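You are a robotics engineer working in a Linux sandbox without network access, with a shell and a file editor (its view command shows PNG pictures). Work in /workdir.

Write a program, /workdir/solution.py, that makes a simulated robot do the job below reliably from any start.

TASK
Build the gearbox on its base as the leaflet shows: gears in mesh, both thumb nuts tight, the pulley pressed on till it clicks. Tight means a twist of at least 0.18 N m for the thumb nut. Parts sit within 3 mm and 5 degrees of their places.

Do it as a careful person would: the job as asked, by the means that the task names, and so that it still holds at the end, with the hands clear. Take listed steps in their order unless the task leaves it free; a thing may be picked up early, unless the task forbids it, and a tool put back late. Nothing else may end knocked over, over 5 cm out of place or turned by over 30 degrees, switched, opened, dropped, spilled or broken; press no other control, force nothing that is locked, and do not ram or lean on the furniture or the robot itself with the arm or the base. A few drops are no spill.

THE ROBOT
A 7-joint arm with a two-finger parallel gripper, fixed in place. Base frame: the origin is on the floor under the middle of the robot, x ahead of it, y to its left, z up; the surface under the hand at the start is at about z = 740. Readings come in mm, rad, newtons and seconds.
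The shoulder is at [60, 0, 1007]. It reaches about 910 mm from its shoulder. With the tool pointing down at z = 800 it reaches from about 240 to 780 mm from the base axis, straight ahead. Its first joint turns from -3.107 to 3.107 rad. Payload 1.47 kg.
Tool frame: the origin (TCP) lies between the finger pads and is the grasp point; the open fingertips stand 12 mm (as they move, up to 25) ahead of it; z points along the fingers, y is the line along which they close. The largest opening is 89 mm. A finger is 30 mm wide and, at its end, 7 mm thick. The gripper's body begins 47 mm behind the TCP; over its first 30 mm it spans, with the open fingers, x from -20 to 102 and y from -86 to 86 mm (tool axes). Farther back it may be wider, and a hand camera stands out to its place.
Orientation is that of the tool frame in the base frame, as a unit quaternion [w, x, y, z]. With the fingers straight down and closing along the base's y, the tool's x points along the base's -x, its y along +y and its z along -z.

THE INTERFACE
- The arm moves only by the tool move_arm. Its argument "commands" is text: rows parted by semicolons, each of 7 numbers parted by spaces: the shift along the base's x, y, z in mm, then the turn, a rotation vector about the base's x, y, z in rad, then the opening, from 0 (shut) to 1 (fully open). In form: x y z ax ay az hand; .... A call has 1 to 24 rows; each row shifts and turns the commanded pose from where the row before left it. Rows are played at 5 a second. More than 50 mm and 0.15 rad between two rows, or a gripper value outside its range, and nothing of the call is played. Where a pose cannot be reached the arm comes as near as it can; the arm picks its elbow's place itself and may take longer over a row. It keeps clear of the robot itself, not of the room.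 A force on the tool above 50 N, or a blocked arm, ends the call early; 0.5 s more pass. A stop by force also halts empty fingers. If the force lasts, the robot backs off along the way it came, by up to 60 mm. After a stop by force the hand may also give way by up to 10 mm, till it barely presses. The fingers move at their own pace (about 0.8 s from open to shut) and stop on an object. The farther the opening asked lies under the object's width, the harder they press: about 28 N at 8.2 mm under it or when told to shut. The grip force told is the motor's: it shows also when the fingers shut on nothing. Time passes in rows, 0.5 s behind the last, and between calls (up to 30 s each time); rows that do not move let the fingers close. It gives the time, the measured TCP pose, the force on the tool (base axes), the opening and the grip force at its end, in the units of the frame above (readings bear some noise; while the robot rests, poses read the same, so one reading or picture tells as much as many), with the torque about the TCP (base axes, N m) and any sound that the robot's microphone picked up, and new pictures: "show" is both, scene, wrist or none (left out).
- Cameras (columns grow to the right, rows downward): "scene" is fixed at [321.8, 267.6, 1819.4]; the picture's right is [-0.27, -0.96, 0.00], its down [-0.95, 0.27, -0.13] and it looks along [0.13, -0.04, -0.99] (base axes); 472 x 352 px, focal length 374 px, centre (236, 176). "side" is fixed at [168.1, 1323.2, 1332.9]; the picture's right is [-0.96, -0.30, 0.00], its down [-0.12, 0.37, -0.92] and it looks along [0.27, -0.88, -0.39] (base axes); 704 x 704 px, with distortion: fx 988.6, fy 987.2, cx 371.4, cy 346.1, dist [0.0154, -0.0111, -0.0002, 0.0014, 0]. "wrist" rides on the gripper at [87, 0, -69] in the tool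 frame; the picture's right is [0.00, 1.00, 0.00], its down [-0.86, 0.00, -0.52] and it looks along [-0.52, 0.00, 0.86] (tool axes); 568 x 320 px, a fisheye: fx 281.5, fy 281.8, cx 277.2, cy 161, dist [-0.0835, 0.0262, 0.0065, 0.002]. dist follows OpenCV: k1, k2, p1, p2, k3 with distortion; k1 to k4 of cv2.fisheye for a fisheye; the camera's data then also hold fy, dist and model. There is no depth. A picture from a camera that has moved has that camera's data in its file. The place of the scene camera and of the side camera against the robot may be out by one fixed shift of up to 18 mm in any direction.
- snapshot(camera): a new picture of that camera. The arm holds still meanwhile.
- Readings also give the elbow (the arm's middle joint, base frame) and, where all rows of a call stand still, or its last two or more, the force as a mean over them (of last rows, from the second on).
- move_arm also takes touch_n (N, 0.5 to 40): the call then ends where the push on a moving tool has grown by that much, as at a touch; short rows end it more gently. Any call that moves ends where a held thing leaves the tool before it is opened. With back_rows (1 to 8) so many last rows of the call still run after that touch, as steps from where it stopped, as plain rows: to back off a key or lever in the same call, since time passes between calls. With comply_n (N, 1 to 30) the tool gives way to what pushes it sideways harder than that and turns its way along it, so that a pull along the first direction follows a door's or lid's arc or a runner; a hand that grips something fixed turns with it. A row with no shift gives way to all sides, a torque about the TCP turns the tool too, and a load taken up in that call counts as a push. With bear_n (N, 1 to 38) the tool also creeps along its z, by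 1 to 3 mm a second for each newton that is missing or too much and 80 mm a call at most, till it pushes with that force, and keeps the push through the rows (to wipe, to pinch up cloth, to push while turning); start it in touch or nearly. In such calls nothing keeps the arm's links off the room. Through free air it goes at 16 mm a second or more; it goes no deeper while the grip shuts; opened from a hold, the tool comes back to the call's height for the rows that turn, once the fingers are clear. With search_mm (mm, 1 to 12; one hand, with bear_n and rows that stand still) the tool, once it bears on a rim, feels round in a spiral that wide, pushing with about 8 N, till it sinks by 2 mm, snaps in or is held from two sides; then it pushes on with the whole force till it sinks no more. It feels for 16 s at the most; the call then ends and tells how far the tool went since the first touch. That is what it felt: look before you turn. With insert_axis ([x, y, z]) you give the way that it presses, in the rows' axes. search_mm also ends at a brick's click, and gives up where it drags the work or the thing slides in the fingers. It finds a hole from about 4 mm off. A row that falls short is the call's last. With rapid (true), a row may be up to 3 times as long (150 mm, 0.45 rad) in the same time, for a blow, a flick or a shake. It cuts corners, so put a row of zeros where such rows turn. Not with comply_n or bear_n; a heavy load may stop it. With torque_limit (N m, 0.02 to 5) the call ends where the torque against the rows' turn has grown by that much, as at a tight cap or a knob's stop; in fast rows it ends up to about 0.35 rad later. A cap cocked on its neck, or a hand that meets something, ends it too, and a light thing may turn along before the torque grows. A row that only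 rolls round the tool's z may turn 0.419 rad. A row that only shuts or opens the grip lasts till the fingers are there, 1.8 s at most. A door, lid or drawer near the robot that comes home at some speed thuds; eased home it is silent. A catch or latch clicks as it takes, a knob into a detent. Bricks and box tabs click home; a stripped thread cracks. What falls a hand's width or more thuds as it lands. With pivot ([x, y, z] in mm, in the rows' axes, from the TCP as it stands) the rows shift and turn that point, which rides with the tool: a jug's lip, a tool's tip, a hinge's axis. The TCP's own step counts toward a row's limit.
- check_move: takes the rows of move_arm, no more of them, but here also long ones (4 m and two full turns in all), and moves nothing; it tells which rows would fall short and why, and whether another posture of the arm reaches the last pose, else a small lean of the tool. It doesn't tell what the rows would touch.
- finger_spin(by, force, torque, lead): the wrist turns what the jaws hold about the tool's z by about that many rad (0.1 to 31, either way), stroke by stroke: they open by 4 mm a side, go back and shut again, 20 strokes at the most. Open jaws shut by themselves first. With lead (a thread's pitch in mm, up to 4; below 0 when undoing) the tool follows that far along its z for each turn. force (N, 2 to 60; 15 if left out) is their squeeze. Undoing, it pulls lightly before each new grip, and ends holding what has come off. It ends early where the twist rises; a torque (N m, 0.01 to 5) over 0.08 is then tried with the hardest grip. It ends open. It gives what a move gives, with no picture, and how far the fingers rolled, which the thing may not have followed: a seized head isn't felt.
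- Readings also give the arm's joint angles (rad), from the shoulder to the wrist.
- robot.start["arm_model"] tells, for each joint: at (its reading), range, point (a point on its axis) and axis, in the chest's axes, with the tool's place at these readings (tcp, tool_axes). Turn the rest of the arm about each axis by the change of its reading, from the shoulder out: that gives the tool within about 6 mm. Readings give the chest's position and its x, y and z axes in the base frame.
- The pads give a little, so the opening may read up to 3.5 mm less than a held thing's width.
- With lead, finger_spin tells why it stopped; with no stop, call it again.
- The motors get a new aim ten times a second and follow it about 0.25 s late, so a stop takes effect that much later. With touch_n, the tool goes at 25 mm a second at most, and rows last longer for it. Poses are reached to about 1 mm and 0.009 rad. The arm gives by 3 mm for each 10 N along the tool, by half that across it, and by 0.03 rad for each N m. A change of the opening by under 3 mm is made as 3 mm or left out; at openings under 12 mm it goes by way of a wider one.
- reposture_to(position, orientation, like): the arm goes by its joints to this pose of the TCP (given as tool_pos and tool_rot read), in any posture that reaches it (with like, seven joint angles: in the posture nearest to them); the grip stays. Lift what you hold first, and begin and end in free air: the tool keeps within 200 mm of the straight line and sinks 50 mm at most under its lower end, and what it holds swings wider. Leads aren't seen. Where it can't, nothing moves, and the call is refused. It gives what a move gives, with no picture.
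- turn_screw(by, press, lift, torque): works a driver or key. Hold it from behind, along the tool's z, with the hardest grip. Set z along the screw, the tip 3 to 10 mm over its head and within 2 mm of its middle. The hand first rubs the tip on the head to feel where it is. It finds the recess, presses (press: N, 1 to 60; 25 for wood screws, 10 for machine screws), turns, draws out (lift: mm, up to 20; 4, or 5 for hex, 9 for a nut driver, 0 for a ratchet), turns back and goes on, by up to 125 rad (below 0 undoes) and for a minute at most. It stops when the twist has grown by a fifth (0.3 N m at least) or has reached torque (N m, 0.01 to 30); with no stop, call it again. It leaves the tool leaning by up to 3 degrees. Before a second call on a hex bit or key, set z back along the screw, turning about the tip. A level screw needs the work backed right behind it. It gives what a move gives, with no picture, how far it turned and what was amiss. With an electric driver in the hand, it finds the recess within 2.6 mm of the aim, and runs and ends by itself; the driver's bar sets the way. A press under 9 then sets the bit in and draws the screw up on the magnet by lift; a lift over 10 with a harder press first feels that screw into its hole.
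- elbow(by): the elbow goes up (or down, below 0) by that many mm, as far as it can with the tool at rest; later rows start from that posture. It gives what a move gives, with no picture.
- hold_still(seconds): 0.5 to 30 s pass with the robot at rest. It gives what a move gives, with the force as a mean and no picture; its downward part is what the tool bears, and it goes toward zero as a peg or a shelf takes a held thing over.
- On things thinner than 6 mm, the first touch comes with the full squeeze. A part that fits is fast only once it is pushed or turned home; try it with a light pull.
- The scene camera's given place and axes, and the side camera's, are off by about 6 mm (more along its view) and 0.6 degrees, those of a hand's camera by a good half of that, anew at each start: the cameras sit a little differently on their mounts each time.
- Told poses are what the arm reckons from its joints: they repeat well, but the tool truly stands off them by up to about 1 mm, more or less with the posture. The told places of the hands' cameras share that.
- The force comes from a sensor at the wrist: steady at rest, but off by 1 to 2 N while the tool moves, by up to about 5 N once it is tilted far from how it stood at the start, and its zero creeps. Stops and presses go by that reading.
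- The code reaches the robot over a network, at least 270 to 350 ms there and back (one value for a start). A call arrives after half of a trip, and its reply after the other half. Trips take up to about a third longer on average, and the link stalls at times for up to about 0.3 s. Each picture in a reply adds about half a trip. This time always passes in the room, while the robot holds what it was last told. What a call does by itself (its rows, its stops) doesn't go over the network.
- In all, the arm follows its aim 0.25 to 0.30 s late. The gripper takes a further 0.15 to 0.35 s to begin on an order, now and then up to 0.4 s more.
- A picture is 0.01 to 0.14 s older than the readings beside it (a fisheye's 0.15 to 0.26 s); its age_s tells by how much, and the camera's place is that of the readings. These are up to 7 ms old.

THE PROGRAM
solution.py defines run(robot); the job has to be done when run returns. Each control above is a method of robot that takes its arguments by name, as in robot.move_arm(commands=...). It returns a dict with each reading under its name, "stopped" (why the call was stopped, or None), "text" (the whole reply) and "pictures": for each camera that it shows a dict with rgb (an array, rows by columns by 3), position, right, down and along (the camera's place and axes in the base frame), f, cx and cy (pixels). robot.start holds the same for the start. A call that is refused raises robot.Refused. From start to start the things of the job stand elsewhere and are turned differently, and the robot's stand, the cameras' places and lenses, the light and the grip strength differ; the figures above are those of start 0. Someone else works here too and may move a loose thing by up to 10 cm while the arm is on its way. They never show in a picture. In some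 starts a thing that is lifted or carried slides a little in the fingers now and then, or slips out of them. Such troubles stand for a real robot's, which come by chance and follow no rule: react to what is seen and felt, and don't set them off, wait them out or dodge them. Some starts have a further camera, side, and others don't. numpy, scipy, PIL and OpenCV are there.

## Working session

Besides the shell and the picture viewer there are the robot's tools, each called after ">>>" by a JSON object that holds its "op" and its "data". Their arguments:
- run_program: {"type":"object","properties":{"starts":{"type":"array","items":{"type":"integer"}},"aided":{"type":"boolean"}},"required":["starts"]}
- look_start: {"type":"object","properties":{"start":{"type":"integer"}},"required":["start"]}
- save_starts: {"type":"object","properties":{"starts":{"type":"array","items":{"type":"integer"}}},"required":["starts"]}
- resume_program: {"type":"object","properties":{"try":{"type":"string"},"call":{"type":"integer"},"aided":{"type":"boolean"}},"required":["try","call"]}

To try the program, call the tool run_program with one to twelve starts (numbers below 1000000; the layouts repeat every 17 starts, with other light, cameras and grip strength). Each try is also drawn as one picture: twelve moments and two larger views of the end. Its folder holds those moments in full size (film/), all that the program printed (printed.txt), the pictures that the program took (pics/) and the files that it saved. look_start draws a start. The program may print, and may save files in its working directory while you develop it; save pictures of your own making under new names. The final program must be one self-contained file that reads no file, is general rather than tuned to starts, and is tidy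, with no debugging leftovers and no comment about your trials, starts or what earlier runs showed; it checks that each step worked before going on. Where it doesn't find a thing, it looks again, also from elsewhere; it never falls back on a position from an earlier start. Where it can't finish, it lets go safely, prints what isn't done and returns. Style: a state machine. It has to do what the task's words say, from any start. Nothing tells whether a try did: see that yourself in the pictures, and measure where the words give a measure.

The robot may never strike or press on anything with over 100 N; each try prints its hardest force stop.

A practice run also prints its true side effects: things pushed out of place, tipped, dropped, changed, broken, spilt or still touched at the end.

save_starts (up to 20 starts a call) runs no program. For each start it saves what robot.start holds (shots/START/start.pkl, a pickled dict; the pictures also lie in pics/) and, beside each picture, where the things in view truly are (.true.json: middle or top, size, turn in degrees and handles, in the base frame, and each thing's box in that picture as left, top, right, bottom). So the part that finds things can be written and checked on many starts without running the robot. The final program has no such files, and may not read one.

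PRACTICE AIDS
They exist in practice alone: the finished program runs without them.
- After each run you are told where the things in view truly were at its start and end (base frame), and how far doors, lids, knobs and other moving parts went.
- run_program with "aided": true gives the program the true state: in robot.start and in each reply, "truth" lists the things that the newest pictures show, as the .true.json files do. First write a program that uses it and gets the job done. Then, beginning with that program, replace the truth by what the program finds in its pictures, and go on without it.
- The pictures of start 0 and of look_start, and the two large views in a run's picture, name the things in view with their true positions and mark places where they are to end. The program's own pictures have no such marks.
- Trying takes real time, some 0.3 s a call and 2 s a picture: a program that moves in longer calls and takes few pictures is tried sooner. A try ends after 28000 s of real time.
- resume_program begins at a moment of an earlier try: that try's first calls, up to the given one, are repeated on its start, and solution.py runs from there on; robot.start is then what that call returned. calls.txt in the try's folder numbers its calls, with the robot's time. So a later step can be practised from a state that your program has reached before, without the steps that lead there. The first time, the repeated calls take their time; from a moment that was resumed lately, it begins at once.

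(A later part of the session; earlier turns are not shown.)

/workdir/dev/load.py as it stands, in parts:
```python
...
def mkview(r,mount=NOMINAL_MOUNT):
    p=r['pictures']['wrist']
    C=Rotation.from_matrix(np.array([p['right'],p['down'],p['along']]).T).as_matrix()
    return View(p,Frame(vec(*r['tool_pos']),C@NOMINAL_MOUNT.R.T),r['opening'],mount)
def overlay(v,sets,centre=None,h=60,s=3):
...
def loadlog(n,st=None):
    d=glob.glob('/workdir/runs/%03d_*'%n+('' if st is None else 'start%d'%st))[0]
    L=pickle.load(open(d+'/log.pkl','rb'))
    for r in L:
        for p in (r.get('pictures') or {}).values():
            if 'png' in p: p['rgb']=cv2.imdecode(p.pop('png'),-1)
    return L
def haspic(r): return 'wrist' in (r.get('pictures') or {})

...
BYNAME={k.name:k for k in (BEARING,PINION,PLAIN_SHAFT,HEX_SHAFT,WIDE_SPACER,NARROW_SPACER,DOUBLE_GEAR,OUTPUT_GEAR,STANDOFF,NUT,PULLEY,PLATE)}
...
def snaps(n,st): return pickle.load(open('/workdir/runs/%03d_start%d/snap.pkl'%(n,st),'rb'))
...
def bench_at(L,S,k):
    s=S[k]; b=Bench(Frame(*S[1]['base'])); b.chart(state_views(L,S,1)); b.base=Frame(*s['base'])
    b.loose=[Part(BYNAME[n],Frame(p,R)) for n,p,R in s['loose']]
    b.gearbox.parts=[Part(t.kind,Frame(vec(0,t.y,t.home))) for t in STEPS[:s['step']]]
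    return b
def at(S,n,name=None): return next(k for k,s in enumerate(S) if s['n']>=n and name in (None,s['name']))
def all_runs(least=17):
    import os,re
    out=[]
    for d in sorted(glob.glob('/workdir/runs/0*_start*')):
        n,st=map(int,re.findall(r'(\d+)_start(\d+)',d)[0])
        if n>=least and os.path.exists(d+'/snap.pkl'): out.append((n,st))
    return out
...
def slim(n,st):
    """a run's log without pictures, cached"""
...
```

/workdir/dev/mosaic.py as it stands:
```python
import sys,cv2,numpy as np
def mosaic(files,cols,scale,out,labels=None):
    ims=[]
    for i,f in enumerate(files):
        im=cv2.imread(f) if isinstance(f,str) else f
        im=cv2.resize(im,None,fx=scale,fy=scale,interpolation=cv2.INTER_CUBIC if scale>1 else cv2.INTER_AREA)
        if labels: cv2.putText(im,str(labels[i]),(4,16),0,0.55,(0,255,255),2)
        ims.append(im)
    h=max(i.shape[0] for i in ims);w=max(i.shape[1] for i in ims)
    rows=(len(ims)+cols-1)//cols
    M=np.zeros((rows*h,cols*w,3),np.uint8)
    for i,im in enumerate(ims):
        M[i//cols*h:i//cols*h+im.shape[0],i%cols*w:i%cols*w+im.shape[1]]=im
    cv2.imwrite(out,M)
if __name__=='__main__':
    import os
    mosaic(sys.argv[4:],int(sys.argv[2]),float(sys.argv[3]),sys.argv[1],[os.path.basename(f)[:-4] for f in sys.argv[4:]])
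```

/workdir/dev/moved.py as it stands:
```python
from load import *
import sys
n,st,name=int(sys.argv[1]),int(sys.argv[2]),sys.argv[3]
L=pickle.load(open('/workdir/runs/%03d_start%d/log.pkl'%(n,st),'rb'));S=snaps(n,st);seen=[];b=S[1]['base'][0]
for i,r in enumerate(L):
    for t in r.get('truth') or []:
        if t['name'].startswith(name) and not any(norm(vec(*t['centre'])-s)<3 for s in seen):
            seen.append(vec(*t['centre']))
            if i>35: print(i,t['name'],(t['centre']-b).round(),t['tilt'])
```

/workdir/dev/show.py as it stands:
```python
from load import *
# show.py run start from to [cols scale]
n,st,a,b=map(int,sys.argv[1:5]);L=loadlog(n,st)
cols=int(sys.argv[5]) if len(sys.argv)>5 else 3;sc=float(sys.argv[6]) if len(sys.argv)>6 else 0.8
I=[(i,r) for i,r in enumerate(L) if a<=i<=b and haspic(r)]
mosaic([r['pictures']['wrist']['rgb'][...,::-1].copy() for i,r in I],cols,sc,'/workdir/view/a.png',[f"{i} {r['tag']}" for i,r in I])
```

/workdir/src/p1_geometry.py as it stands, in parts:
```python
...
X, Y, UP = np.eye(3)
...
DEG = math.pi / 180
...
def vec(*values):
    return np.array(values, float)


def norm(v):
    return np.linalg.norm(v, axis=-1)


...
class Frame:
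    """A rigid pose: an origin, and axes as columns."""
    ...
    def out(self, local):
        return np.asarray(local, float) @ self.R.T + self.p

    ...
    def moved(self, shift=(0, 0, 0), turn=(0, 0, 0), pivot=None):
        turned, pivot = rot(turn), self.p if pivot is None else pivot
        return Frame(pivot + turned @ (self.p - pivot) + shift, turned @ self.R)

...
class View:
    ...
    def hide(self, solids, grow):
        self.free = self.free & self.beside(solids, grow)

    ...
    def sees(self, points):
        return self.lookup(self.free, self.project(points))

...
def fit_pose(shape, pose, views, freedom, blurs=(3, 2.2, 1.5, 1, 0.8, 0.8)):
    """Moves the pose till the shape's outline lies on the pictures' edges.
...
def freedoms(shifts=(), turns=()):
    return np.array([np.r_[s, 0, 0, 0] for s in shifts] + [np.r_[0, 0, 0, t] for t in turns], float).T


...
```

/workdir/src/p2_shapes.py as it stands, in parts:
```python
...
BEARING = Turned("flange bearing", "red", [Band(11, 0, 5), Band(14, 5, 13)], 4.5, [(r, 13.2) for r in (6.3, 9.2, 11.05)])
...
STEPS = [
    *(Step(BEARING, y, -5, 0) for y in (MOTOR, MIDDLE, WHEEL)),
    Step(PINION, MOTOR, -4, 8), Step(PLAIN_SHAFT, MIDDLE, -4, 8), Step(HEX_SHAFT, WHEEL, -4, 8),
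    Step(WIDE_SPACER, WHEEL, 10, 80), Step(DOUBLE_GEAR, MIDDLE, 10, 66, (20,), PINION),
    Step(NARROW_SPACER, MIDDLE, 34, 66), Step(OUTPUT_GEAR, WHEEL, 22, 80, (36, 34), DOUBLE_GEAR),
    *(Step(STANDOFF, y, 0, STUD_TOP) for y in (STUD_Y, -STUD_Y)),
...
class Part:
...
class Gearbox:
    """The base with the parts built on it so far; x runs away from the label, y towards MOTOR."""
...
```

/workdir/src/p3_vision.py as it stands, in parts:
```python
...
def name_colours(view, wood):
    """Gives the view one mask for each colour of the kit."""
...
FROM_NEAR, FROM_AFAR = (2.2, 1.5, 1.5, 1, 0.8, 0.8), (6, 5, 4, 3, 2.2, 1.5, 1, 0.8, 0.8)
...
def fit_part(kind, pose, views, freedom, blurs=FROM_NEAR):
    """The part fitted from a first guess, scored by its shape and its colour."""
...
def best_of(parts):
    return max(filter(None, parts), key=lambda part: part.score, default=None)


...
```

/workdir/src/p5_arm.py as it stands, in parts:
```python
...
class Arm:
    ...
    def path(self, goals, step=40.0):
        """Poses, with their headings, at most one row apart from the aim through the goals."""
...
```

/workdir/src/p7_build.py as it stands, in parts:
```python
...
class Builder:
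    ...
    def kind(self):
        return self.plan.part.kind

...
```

```bash
cd /workdir/dev && export OMP_NUM_THREADS=1 OPENBLAS_NUM_THREADS=1 && cat > t1.py <<'E'
from load import *
FREE=freedoms([5*X,5*Y,2*UP],[0.1*UP])
for a in sys.argv[1:]:
  n,st=map(int,a.split('/'))
  L=loadlog(n,st);S=snaps(n,st);out=[]
  if st in(190,226,163,203):
    for i in range(6): print('   ',L[i]['call'],vec(*L[i]['joint angles']))
  for k,s in enumerate(S[:-1]):
    if s['name']=='align':
        g=Gearbox();g.parts=[Part(t.kind,Frame(vec(0,t.y,t.home))) for t in STEPS[:s['step']]]
        v=mkview(L[s['n']-1],Frame(*s['mount']))
        v.hide(Part(BYNAME[s['part'][0]],v.tool@Frame(*s['held'])).solids,grow=4)
        b=Frame(*s['base']);p,sc=fit_pose(g,b,[v],FREE,FROM_NEAR)
        out.append('%d:%.1f%s'%(s['step'],(p.p-b.p)[2],'*'*(abs(L[s['n']-1]['joint angles'][2])>1.6)))
  print(n,st,' '.join(out),flush=True)
E
python3 t1.py 32/211 31/200 31/201 31/203 31/208 31/209 29/190 > /tmp/a & python3 t1.py 26/163 26/169 25/151 32/220 32/226 24/155 32/213 >/tmp/b; wait; cat /tmp/a /tmp/b
```

```text
32 211 0:2.1 1:2.6 2:2.8 2:2.3 2:2.4 3:2.4 4:2.7 5:2.7 6:2.5 7:2.2 8:2.5 9:2.7 10:2.0 11:2.9 12:0.0 13:2.8 14:2.4 15:2.1 16:1.8 17:2.4 17:2.9 17:2.1 17:1.9 17:2.1
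31 200 0:0.1 1:-0.5 2:-0.2 3:-1.2 4:-0.9 5:0.1 6:0.1 7:0.0 8:-0.2 9:-0.7 10:-0.2 11:-0.6 12:0.0 13:0.3 14:0.2 15:-0.3 16:-0.3 17:-0.8 18:-0.5
31 201 0:0.4 1:0.3 2:-0.0 3:-0.5 4:0.2 5:0.2 6:0.1 7:-0.0 8:0.0 9:-0.3 10:-0.1 11:0.1 12:0.0 13:0.7 14:0.8 15:0.5 16:0.5 17:0.4 18:0.3
    move_arm [ 0.44 -0.55 -0.26  2.51 -0.29  0.78  0.12]
    move_arm [ 0.38 -0.54 -0.21  2.53 -0.27  0.72  0.34]
    elbow [ 0.38 -0.54 -0.21  2.53 -0.27  0.72  0.34]
    move_arm [ 0.38 -0.54 -0.21  2.53 -0.27  0.72  0.34]
    move_arm [ 1.51 -0.66 -1.87  2.14 -0.07  1.02 -1.89]
    move_arm [ 1.47 -0.28 -1.59  2.37 -0.39  0.81 -2.02]
31 203 0:-0.0 1:0.1 2:-0.3 3:-0.0 4:0.0 5:0.2 6:-0.2 7:-0.3 8:-0.1 9:-0.3 10:-0.5 11:-0.3 12:0.0 13:-0.6 14:0.3* 15:-0.1 16:-0.0 17:0.2 18:-0.5
31 208 0:0.0 1:-0.1 2:0.3 3:0.6 4:0.3 5:0.3 6:0.8 7:-0.2 8:0.2 9:0.2 10:0.1 11:-0.3 12:0.0 13:-0.2 14:0.6 15:-0.1 16:-0.1 17:0.3 18:0.4
31 209 0:0.0 1:0.3 2:0.3 3:0.1 4:0.5 5:0.8 6:0.4 7:0.2 8:0.5 9:-0.1 10:-0.4 11:-0.5 12:0.0 13:-0.1 14:0.6 15:0.2 16:0.3 17:-3.7 18:0.1
    move_arm [ 2.21  0.85 -2.29  2.46  0.81  1.01 -0.26]
    move_arm [ 2.27  0.84 -2.3   2.48  0.81  0.95 -0.47]
    elbow [ 3.05  0.55 -2.92  2.54  0.1   0.7   0.06]
    reposture_to [ 0.93 -0.69 -0.67  2.49 -0.7   0.89  0.67]
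    elbow [ 0.35 -0.54 -0.18  2.53 -0.25  0.73  0.33]
    move_arm [ 0.35 -0.54 -0.19  2.53 -0.26  0.73  0.33]
29 190 0:0.2 1:-0.2 2:0.0 3:0.2 4:-0.3 5:0.3 6:0.5 7:-0.1 8:0.3 9:0.2 10:0.5 11:-0.8 13:0.3 14:0.5 15:0.4 17:-0.4 18:1.0
    move_arm [ 0.56 -0.58 -0.39  2.5  -0.39  0.81  0.17]
    move_arm [ 0.5  -0.56 -0.32  2.53 -0.37  0.74  0.41]
    elbow [ 0.5  -0.56 -0.32  2.53 -0.37  0.74  0.41]
    move_arm [ 0.5  -0.56 -0.32  2.53 -0.37  0.74  0.41]
    move_arm [ 1.94 -0.78 -2.04  1.85 -0.1   1.02 -1.71]
    move_arm [ 2.18 -0.52 -2.09  1.99 -0.56  0.95 -1.8 ]
26 163 0:-0.9 1:-0.5 2:-0.9 3:-0.7 4:-0.7 5:-0.6 6:-1.2 7:-1.3 8:-0.8 9:-0.9 10:-0.5 11:-0.6 12:0.0 13:-0.2 14:-0.6 15:-0.4 16:-0.7 17:-0.9 18:-0.8
26 169 0:-0.2 1:0.1 2:0.1 3:-0.2 4:-0.1 5:-0.4 6:-0.1 7:-0.1 8:-0.2 9:-0.6 10:-0.8 11:-0.3 12:0.0 13:-0.1 14:0.1 15:-0.1 16:-0.1 17:-0.5 18:-0.6
25 151 0:0.1 1:0.0 2:0.2 3:0.3 4:0.1 5:0.3 6:0.5 7:-0.2 8:1.1 9:0.5 10:-0.2 11:-0.3 12:0.0 13:-0.3 14:-0.0 15:0.8 16:-0.0 17:1.3 18:0.3
32 220 1:0.3* 2:0.5* 3:0.3 4:0.3* 5:0.3 6:-0.3 7:-0.3 8:0.1 9:0.1 10:0.1 11:0.0 12:0.0 13:0.4 14:0.6 15:0.4 16:0.5 17:-0.1 18:-0.1
    move_arm [ 2.2   0.85 -2.28  2.46  0.82  1.01 -0.27]
    move_arm [ 2.26  0.85 -2.3   2.48  0.81  0.96 -0.48]
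    elbow [ 3.01  0.55 -2.89  2.54  0.12  0.7   0.04]
    reposture_to [ 0.95 -0.7  -0.68  2.49 -0.72  0.9   0.67]
    elbow [ 0.42 -0.55 -0.25  2.53 -0.31  0.74  0.37]
    move_arm [ 0.42 -0.55 -0.25  2.53 -0.31  0.74  0.37]
32 226 0:0.6 1:0.2 2:0.3 3:0.1 4:0.4 5:-0.1 7:0.1 8:0.1 9:0.0 10:-0.2 11:-0.1 12:0.0 13:0.1 14:0.2 15:0.2 16:0.9 17:-0.1 17:0.1 18:-0.0
24 155 0:0.1 1:0.2 2:0.2 3:0.1 4:-0.4 5:0.4 6:0.4 7:0.3 8:-0.1 9:-0.6 10:1.6 11:-0.3 12:0.0 13:0.0 14:-0.5 15:-0.7 16:0.7 17:-0.7 18:-0.6
32 213 0:-0.4 1:0.1 2:0.1 3:0.1 4:0.3 5:0.3 6:0.5 7:0.5 8:0.0 9:0.1 10:-0.3 13:1.0 14:0.6* 15:1.0 18:0.1
```

```bash
cd /workdir/dev && export OMP_NUM_THREADS=1 OPENBLAS_NUM_THREADS=1 && cat spy.py && cat > t1.py <<'E'
from load import *
L=loadlog(32,212);S=snaps(32,212);k=at(S,265,'carry');s=S[k];b=bench_at(L,S,k)
ims=[]
for i in range(250,266):
    if haspic(L[i]):
        v=mkview(L[i],Frame(*s['mount']))
        pegs=[x for x in b.boards if np.ptp(x[:,0])<15]
        c=b.base.p+(45,-175,0)
        if v.sees(c): ims.append(overlay(v,[np.vstack(pegs)[::2]],c,70,3))
        print(i,L[i]['tag'],[(np.round(t['centre']-b.base.p),t['tilt']) for t in L[i].get('truth',[]) if 'standoff' in t['name']])
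print([x.mean(0)-b.base.p for x in pegs])
mosaic(ims[-6:],3,1,'/workdir/view/a.png')
E
python3 t1.py
```

```text
LOG = []


class Spy:
    def __init__(self, robot):
        self._r, self.start, self.Refused = robot, robot.start, robot.Refused
        self.tag = ""

    def __getattr__(self, name):
        def call(**kw):
            r = getattr(self._r, name)(**kw)
            LOG.append(dict(r, call=name, kw=kw, tag=self.tag))
            return r
        return call


_run = main if "main" in globals() else run


def run(robot):
    import pickle
    try:
        _run(Spy(robot))
    finally:
        for r in LOG:
            for p in (r.get("pictures") or {}).values():
                p["png"] = cv2.imencode(".png", np.asarray(p.pop("rgb")))[1]
        pickle.dump(LOG, open("log.pkl", "wb"))
252 10 search [(array([ -58., -118.,   -8.]), 72), (array([  45., -211.,   13.]), 0)]
253 10 search [(array([ -58., -118.,   -8.]), 72), (array([  45., -211.,   13.]), 0)]
254 10 search [(array([ -58., -118.,   -8.]), 72), (array([  45., -211.,   13.]), 0)]
255 10 search [(array([ -58., -118.,   -8.]), 72), (array([  45., -211.,   13.]), 0)]
256 10 search [(array([ -58., -118.,   -8.]), 72), (array([  45., -211.,   13.]), 0)]
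257 10 choose [(array([ -58., -118.,   -8.]), 72), (array([  45., -211.,   13.]), 0)]
258 10 choose [(array([ -58., -118.,   -8.]), 72), (array([  45., -211.,   13.]), 0)]
259 10 measure [(array([ -58., -118.,   -8.]), 72), (array([  45., -211.,   13.]), 0)]
260 10 measure [(array([ -58., -118.,   -8.]), 72), (array([  45., -211.,   13.]), 0)]
261 10 approach [(array([ -58., -118.,   -8.]), 72), (array([  45., -211.,   13.]), 0)]
265 10 carry [(array([-227.,   12.,  -15.]), 90), (array([ 1., 64., 74.]), 38)]
[array([  37.54, -159.68,   -3.25]), array([  46.49, -210.64,   -3.25]), array([  42.45, -262.6 ,   -6.25]), array([  40.4 , -310.55,   -6.25])]
```

View /workdir/view/a.png

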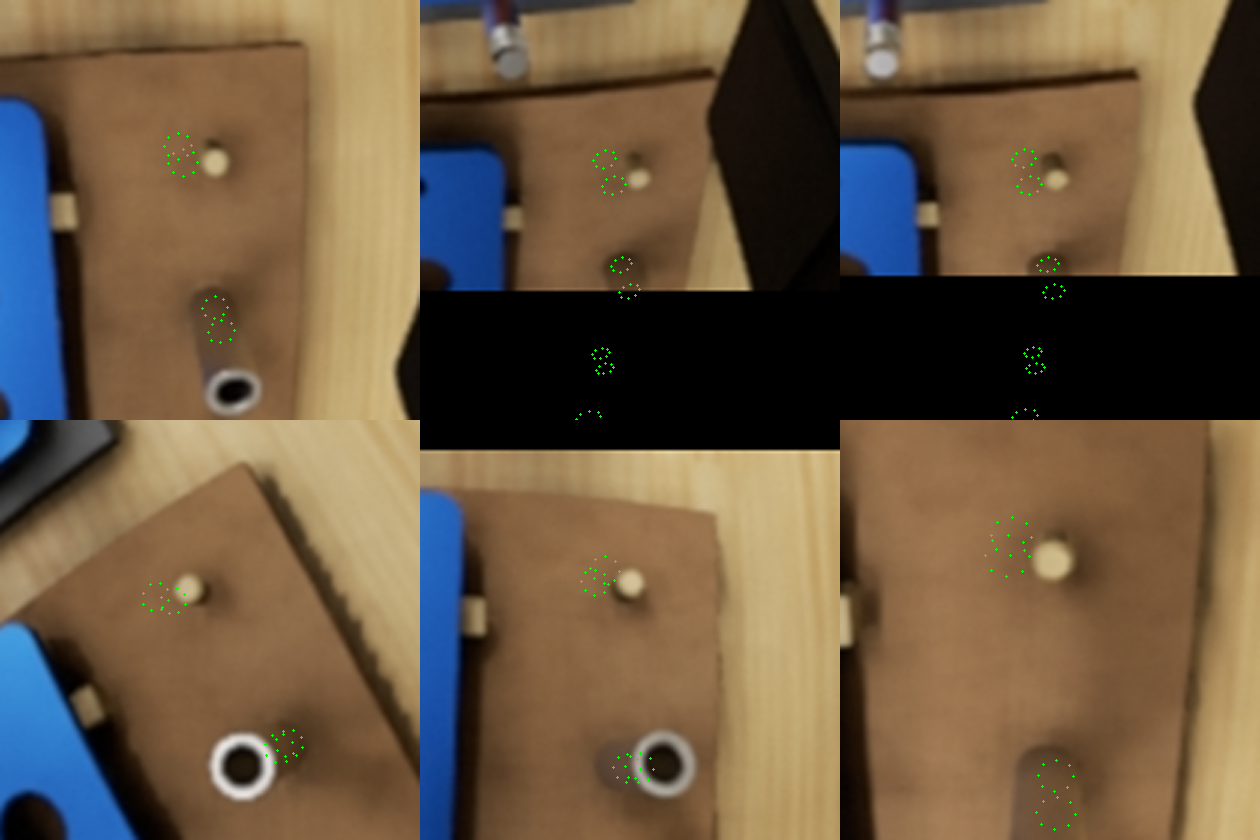

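```bash
cd /workdir/dev && export OMP_NUM_THREADS=1 OPENBLAS_NUM_THREADS=1 && cat > t2.py <<'E'
from load import *
tot=0
for n,st in all_runs(17):
    L=slim(n,st);S=snaps(n,st)
    for k,s in enumerate(S[:-1]):
        if s['name']=='align':
            r=L[s['n']-1];kind=BYNAME[s['part'][0]]
            tool=Frame(vec(*r['tool_pos']),Rotation.from_quat(np.roll(r['tool_rot'],-1)).as_matrix())
            e=tool@Frame(*s['held']);c=e.out(kind.middle)
            T=[t for t in r.get('truth') or [] if t['name']==kind.name and norm(t['centre']-c)<36]
            if not T: continue
            t=min(T,key=lambda t:norm(t['centre']-c));d=t['centre']-c;tot+=1
            tl=min(t['tilt'],180-t['tilt'])
            after=S[k+1]['held'] and (tool@Frame(*S[k+1]['held'])).out(kind.middle)-c
            if norm(d)>3 or tl>4: print(n,st,s['n'],kind.name,d,'T',tl,'tooltilt %.0f'%(180-tool.tilt/DEG),'corr',after,[x['name'][:3] for x in S[k+1:k+7]])
print(tot)
E
python3 t2.py
```

```text
18 10 201 flange bearing [-0.8   0.21 -3.2 ] T 1 tooltilt 0 corr [-0.    0.   -2.79] ['ins', 'rel', 'ver', 'adv', 'cho', 'mea']
19 6 219 wide spacer [-0.29  3.14  0.01] T 0 tooltilt 0 corr [-0.    0.01 -1.69] ['ins', 'rel', 'ver', 'adv', 'cho', 'mea']
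25 152 61 flange bearing [-0.04  1.68 -3.  ] T 0 tooltilt 0 corr [ 0.   -0.   -2.77] ['ins', 'rel', 'ver', 'adv', 'cho', 'mea']
26 160 266 flange bearing [-0.32  0.48 -3.91] T 0 tooltilt 0 corr [-0.   -0.   -3.84] ['ins', 'rel', 'ver', 'adv', 'cho', 'mea']
26 165 112 pinion shaft [ -5.13  13.7  -12.71] T 68 tooltilt 45 corr [0. 0. 0.] ['ins', 'rel', 'ver', 'ins', 'cho', 'mea']
26 169 62 flange bearing [-0.47  0.83 -4.3 ] T 0 tooltilt 0 corr [ 0.01 -0.   -4.14] ['ins', 'rel', 'ver', 'adv', 'cho', 'mea']
26 169 287 flange bearing [ 0.12  0.5  -3.71] T 0 tooltilt 10 corr [ 0.   -0.   -3.31] ['ins', 'rel', 'ver', 'adv', 'cho', 'mea']
28 186 225 plain shaft [-0.47 -2.41 -1.13] T 5 tooltilt 45 corr [0. 0. 0.] ['ins', 'hop', 'ins', 'hop', 'ins', 'hop']
28 186 285 plain shaft [ 0.33 -1.7  -0.79] T 5 tooltilt 45 corr [0. 0. 0.] ['ins', 'hop', 'ins', 'hop', 'ins', 'hop']
28 186 355 plain shaft [ 0.45 -2.54 -0.54] T 5 tooltilt 45 corr [0. 0. 0.] ['ins', 'hop', 'ins', 'hop', 'ins', 'hop']
28 186 436 plain shaft [-0.21 -2.44 -0.85] T 5 tooltilt 45 corr [0. 0. 0.] ['ins', 'hop', 'ins', 'hop', 'ins', 'hop']
29 190 494 flange bearing [ 0.38  1.51 -0.96] T 7 tooltilt 45 corr [0. 0. 0.] ['ins', 'rel', 'ver', 'adv', 'cho', 'mea']
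29 193 41 flange bearing [ 0.7  1.  -3.1] T 1 tooltilt 0 corr [ 0.   -0.01 -3.12] ['ins', 'rel', 'ver', 'adv', 'cho', 'mea']
31 201 166 output gear [ 0.14  0.23 -6.04] T 0 tooltilt 10 corr [-0.02  0.01 -6.1 ] ['ins', 'mes', 'ins', 'mes', 'ins', 'mes']
31 205 109 wide spacer [ 0.  -0.9  3.1] T 1 tooltilt 0 corr [0. 0. 0.] ['ins', 'rel', 'ver', 'adv', 'cho', 'mea']
32 212 266 long standoff [  0.88 -15.08 -24.9 ] T 38 tooltilt 0 corr [0. 0. 0.] ['ins', 'hop', 'ins', 'hop', 'ins', 'hop']
32 216 334 long standoff [ 0.5   1.81 -0.06] T 11 tooltilt 45 corr [0. 0. 0.] ['ins', 'hop', 'ins', 'rel', 'ins', 'adv']
964
```

```bash
cd /workdir/dev && export OMP_NUM_THREADS=1 OPENBLAS_NUM_THREADS=1 && cat > mkalign.py <<'E'
from load import *
import os
for n,st in all_runs(24):
    f='cache/a%d_%d.pkl'%(n,st)
    if os.path.exists(f): continue
    L=pickle.load(open('/workdir/runs/%03d_start%d/log.pkl'%(n,st),'rb'));S=snaps(n,st)
    pickle.dump([(s,L[s['n']-1]) for s in S if s['name']=='align'],open(f,'wb'))
E
python3 mkalign.py; cat > t2.py <<'E'
from load import *
from collections import defaultdict
D=defaultdict(list)
for n,st in all_runs(24):
    for s,r in pickle.load(open('cache/a%d_%d.pkl'%(n,st),'rb')):
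        p=r['pictures']['wrist'];p['rgb']=cv2.imdecode(p.pop('png'),-1)
        kind=BYNAME[s['part'][0]]
        if kind is BEARING: continue
        v=name_colours(mkview(r,Frame(*s['mount'])),s['wood']);e=v.tool@Frame(*s['held'])
        fits=[fit_part(kind,e.moved(-UP*d),[v],freedoms([5*UP,v.tool.R[:,1]])) for d in (0,3,6,9)]
        D[kind.name].append((best_of(fits).score,n,st,s['n'],round(180-v.tool.tilt/DEG)))
for k,x in D.items():
    x.sort();print(k,len(x),np.percentile([a[0] for a in x],[10,25,50,90]),' '.join('%.2f(%d/%d#%d t%d)'%a for a in x[:7]))
E
python3 t2.py
```

```text
pinion shaft 56 [0.19 0.22 0.3  0.49] 0.13(26/165#112 t45) 0.14(24/130#90 t45) 0.17(26/160#126 t30) 0.18(25/125#101 t0) 0.18(28/182#96 t45) 0.19(31/208#91 t20) 0.19(26/165#130 t45)
plain shaft 63 [0.24 0.27 0.33 0.5 ] 0.12(30/199#158 t30) 0.15(31/209#101 t0) 0.16(28/174#112 t0) 0.17(29/193#123 t0) 0.18(31/202#85 t0) 0.23(29/190#184 t30) 0.24(26/160#139 t0)
hex shaft 54 [0.27 0.53 0.59 0.67] 0.11(32/211#290 t45) 0.19(30/198#177 t60) 0.21(28/179#156 t45) 0.23(32/225#208 t45) 0.26(28/182#176 t45) 0.27(32/226#156 t45) 0.28(30/199#195 t45)
wide spacer 43 [0.41 0.48 0.5  0.58] 0.29(26/169#126 t60) 0.39(32/221#202 t0) 0.39(31/208#124 t0) 0.40(24/107#110 t0) 0.41(29/190#248 t0) 0.42(24/141#112 t0) 0.44(24/155#112 t0)
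double gear 43 [0.55 0.59 0.62 0.68] 0.47(25/115#152 t0) 0.54(31/204#122 t0) 0.55(32/221#236 t10) 0.55(24/107#123 t0) 0.55(26/160#174 t0) 0.56(26/170#121 t0) 0.56(30/199#240 t0)
narrow spacer 42 [0.38 0.42 0.48 0.56] 0.30(32/221#268 t0) 0.35(30/198#279 t0) 0.35(25/111#136 t0) 0.37(31/208#150 t0) 0.38(32/212#220 t0) 0.39(24/141#137 t0) 0.39(24/107#135 t0)
output gear 45 [0.57 0.61 0.64 0.7 ] 0.48(26/160#201 t20) 0.52(31/208#163 t0) 0.54(32/220#406 t0) 0.56(24/107#148 t0) 0.57(31/204#147 t0) 0.58(30/198#332 t0) 0.58(29/193#194 t0)
long standoff 80 [0.24 0.27 0.31 0.41] 0.19(24/107#168 t0) 0.20(25/115#194 t0) 0.21(26/160#232 t0) 0.22(29/190#362 t0) 0.23(32/212#266 t0) 0.24(25/151#170 t0) 0.24(24/141#167 t0)
bearing plate 38 [0.6  0.64 0.67 0.72] 0.55(24/155#188 t0) 0.55(24/107#196 t0) 0.57(32/220#491 t0) 0.58(24/141#196 t0) 0.61(25/103#181 t0) 0.62(31/208#229 t0) 0.63(26/161#245 t0)
thumb nut 76 [0.47 0.5  0.53 0.61] 0.35(32/220#669 t0) 0.40(31/208#313 t10) 0.45(32/220#699 t0) 0.45(26/173#231 t0) 0.45(32/226#685 t0) 0.46(25/133#242 t0) 0.46(31/205#264 t0)
pulley 37 [0.5  0.56 0.59 0.65] 0.44(31/208#349 t0) 0.45(29/190#592 t20) 0.46(31/203#342 t0) 0.49(32/220#710 t0) 0.51(24/141#309 t0) 0.52(24/107#323 t0) 0.53(24/155#298 t10)
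```

```bash
cd /workdir/dev && export OMP_NUM_THREADS=1 OPENBLAS_NUM_THREADS=1 && grep " 10 \(insert\|recover\|set_down\|release\|inspect\|search\)" ../runs/032_start212/trace.txt | sed 's/  */ /g' | cut -c1-130 | head -30; python3 moved.py 32 212 pinion; python3 show.py 32 212 265 330 4 0.55
```

```text
 842 #248 10 recover ->SEARCH last [-55.1 -73.6 83.7] 
 848 #252 10 search ->CHOOSE missing [] flange be:0.55T57 thumb nut:0.58T48 pulley:0.66T30 long stan:0.50 long stan:0.84T107 cpu8
 904 #266 10 insert ->HOP h 58.6/0.0 F[ 0.3 -0.2 0.9] off[ 0.1 -0.3 0. ] turn 0.0 stops 3 
 913 #269 10 insert ->HOP h 56.9/0.0 F[ 0.5 -0.8 0.9] off[ 0. -1.8 0. ] turn 0.0 stops 3 
 920 #272 10 insert ->HOP h 54.3/0.0 F[-0.1 -1.3 0.8] off[0.2 1. 0. ] turn 0.0 stops 5 
 931 #277 10 insert ->HOP h 53.4/0.0 F[-0.3 0.1 0.8] off[-1.4 -0.3 0. ] turn 0.0 stops 5 
 942 #282 10 insert ->HOP h 53.7/0.0 F[ 1.2 -0.4 1.3] off[ 1.8 -1.1 0. ] turn 0.0 stops 5 
 952 #287 10 insert ->HOP h 54.8/0.0 F[-0.4 -0.2 1. ] off[-1.5 0.7 0. ] turn 0.0 stops 4 
 960 #291 10 insert ->HOP h 54.3/0.0 F[0. 0.1 0.3] off[1.6 0.7 0. ] turn 0.0 stops 3 
 966 #294 10 insert ->RELEAS h 52.1/0.0 F[-0.4 -1.2 1.7] off[ 0.1 -2.9 0. ] turn 0.0 stops 5 
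 977 #299 10 release ->INSPEC 
 982 #302 10 inspect ->SEARCH z 21.2 s0.29 views 3 |true [ 0.7 -21.9 27.3] T41 cpu5
 991 #305 10 search ->CHOOSE missing [] flange be:0.55T57 thumb nut:0.58T48 pulley:0.66T30 long stan:0.84T107 long stan:0.59T41 cp
 1053 #315 10 search ->CHOOSE missing [] flange be:0.55T57 thumb nut:0.58T48 pulley:0.66T30 long stan:0.84T107 long stan:0.55T41 c
 1085 #325 10 search ->CHOOSE missing [] flange be:0.55T57 thumb nut:0.58T48 pulley:0.66T30 long stan:0.84T107 long stan:0.74T40 c
 1122 #335 10 search ->CHOOSE missing [] flange be:0.55T57 thumb nut:0.58T48 pulley:0.66T30 long stan:0.84T107 long stan:0.68T42 c
 1164 #345 10 search ->CHOOSE missing [] flange be:0.55T57 thumb nut:0.58T48 pulley:0.66T30 long stan:0.84T107 long stan:0.50T36 c
 1214 #355 10 search ->CHOOSE missing [] flange be:0.55T57 thumb nut:0.58T48 pulley:0.66T30 long stan:0.84T107 long stan:0.45T41 c
 1290 #371 10 insert ->RELEAS h 0.1/0.0 F[0.5 0.3 0.8] off[0. 0. 0.] turn 0.0 stops 0 
 1298 #372 10 release ->VERIFY 
74 pinion shaft [ 58. 310.  45.] 0
75 pinion shaft [ 50. 119. -11.] 100
76 pinion shaft [ 56. 122. -11.] 101
93 pinion shaft [ 57. 122.   5.] 100
94 pinion shaft [-119.   59.    0.] 100
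95 pinion shaft [-119.   60.  -11.] 101
107 pinion shaft [-119.   60.    5.] 100
108 pinion shaft [ 1. 39. 58.] 1
109 pinion shaft [ 1. 38. 35.] 1
276 pinion shaft [ 2. 34. 36.] 7
295 pinion shaft [-0. 32. 37.] 11
435 pinion shaft [-34.  34.   7.] 114
```

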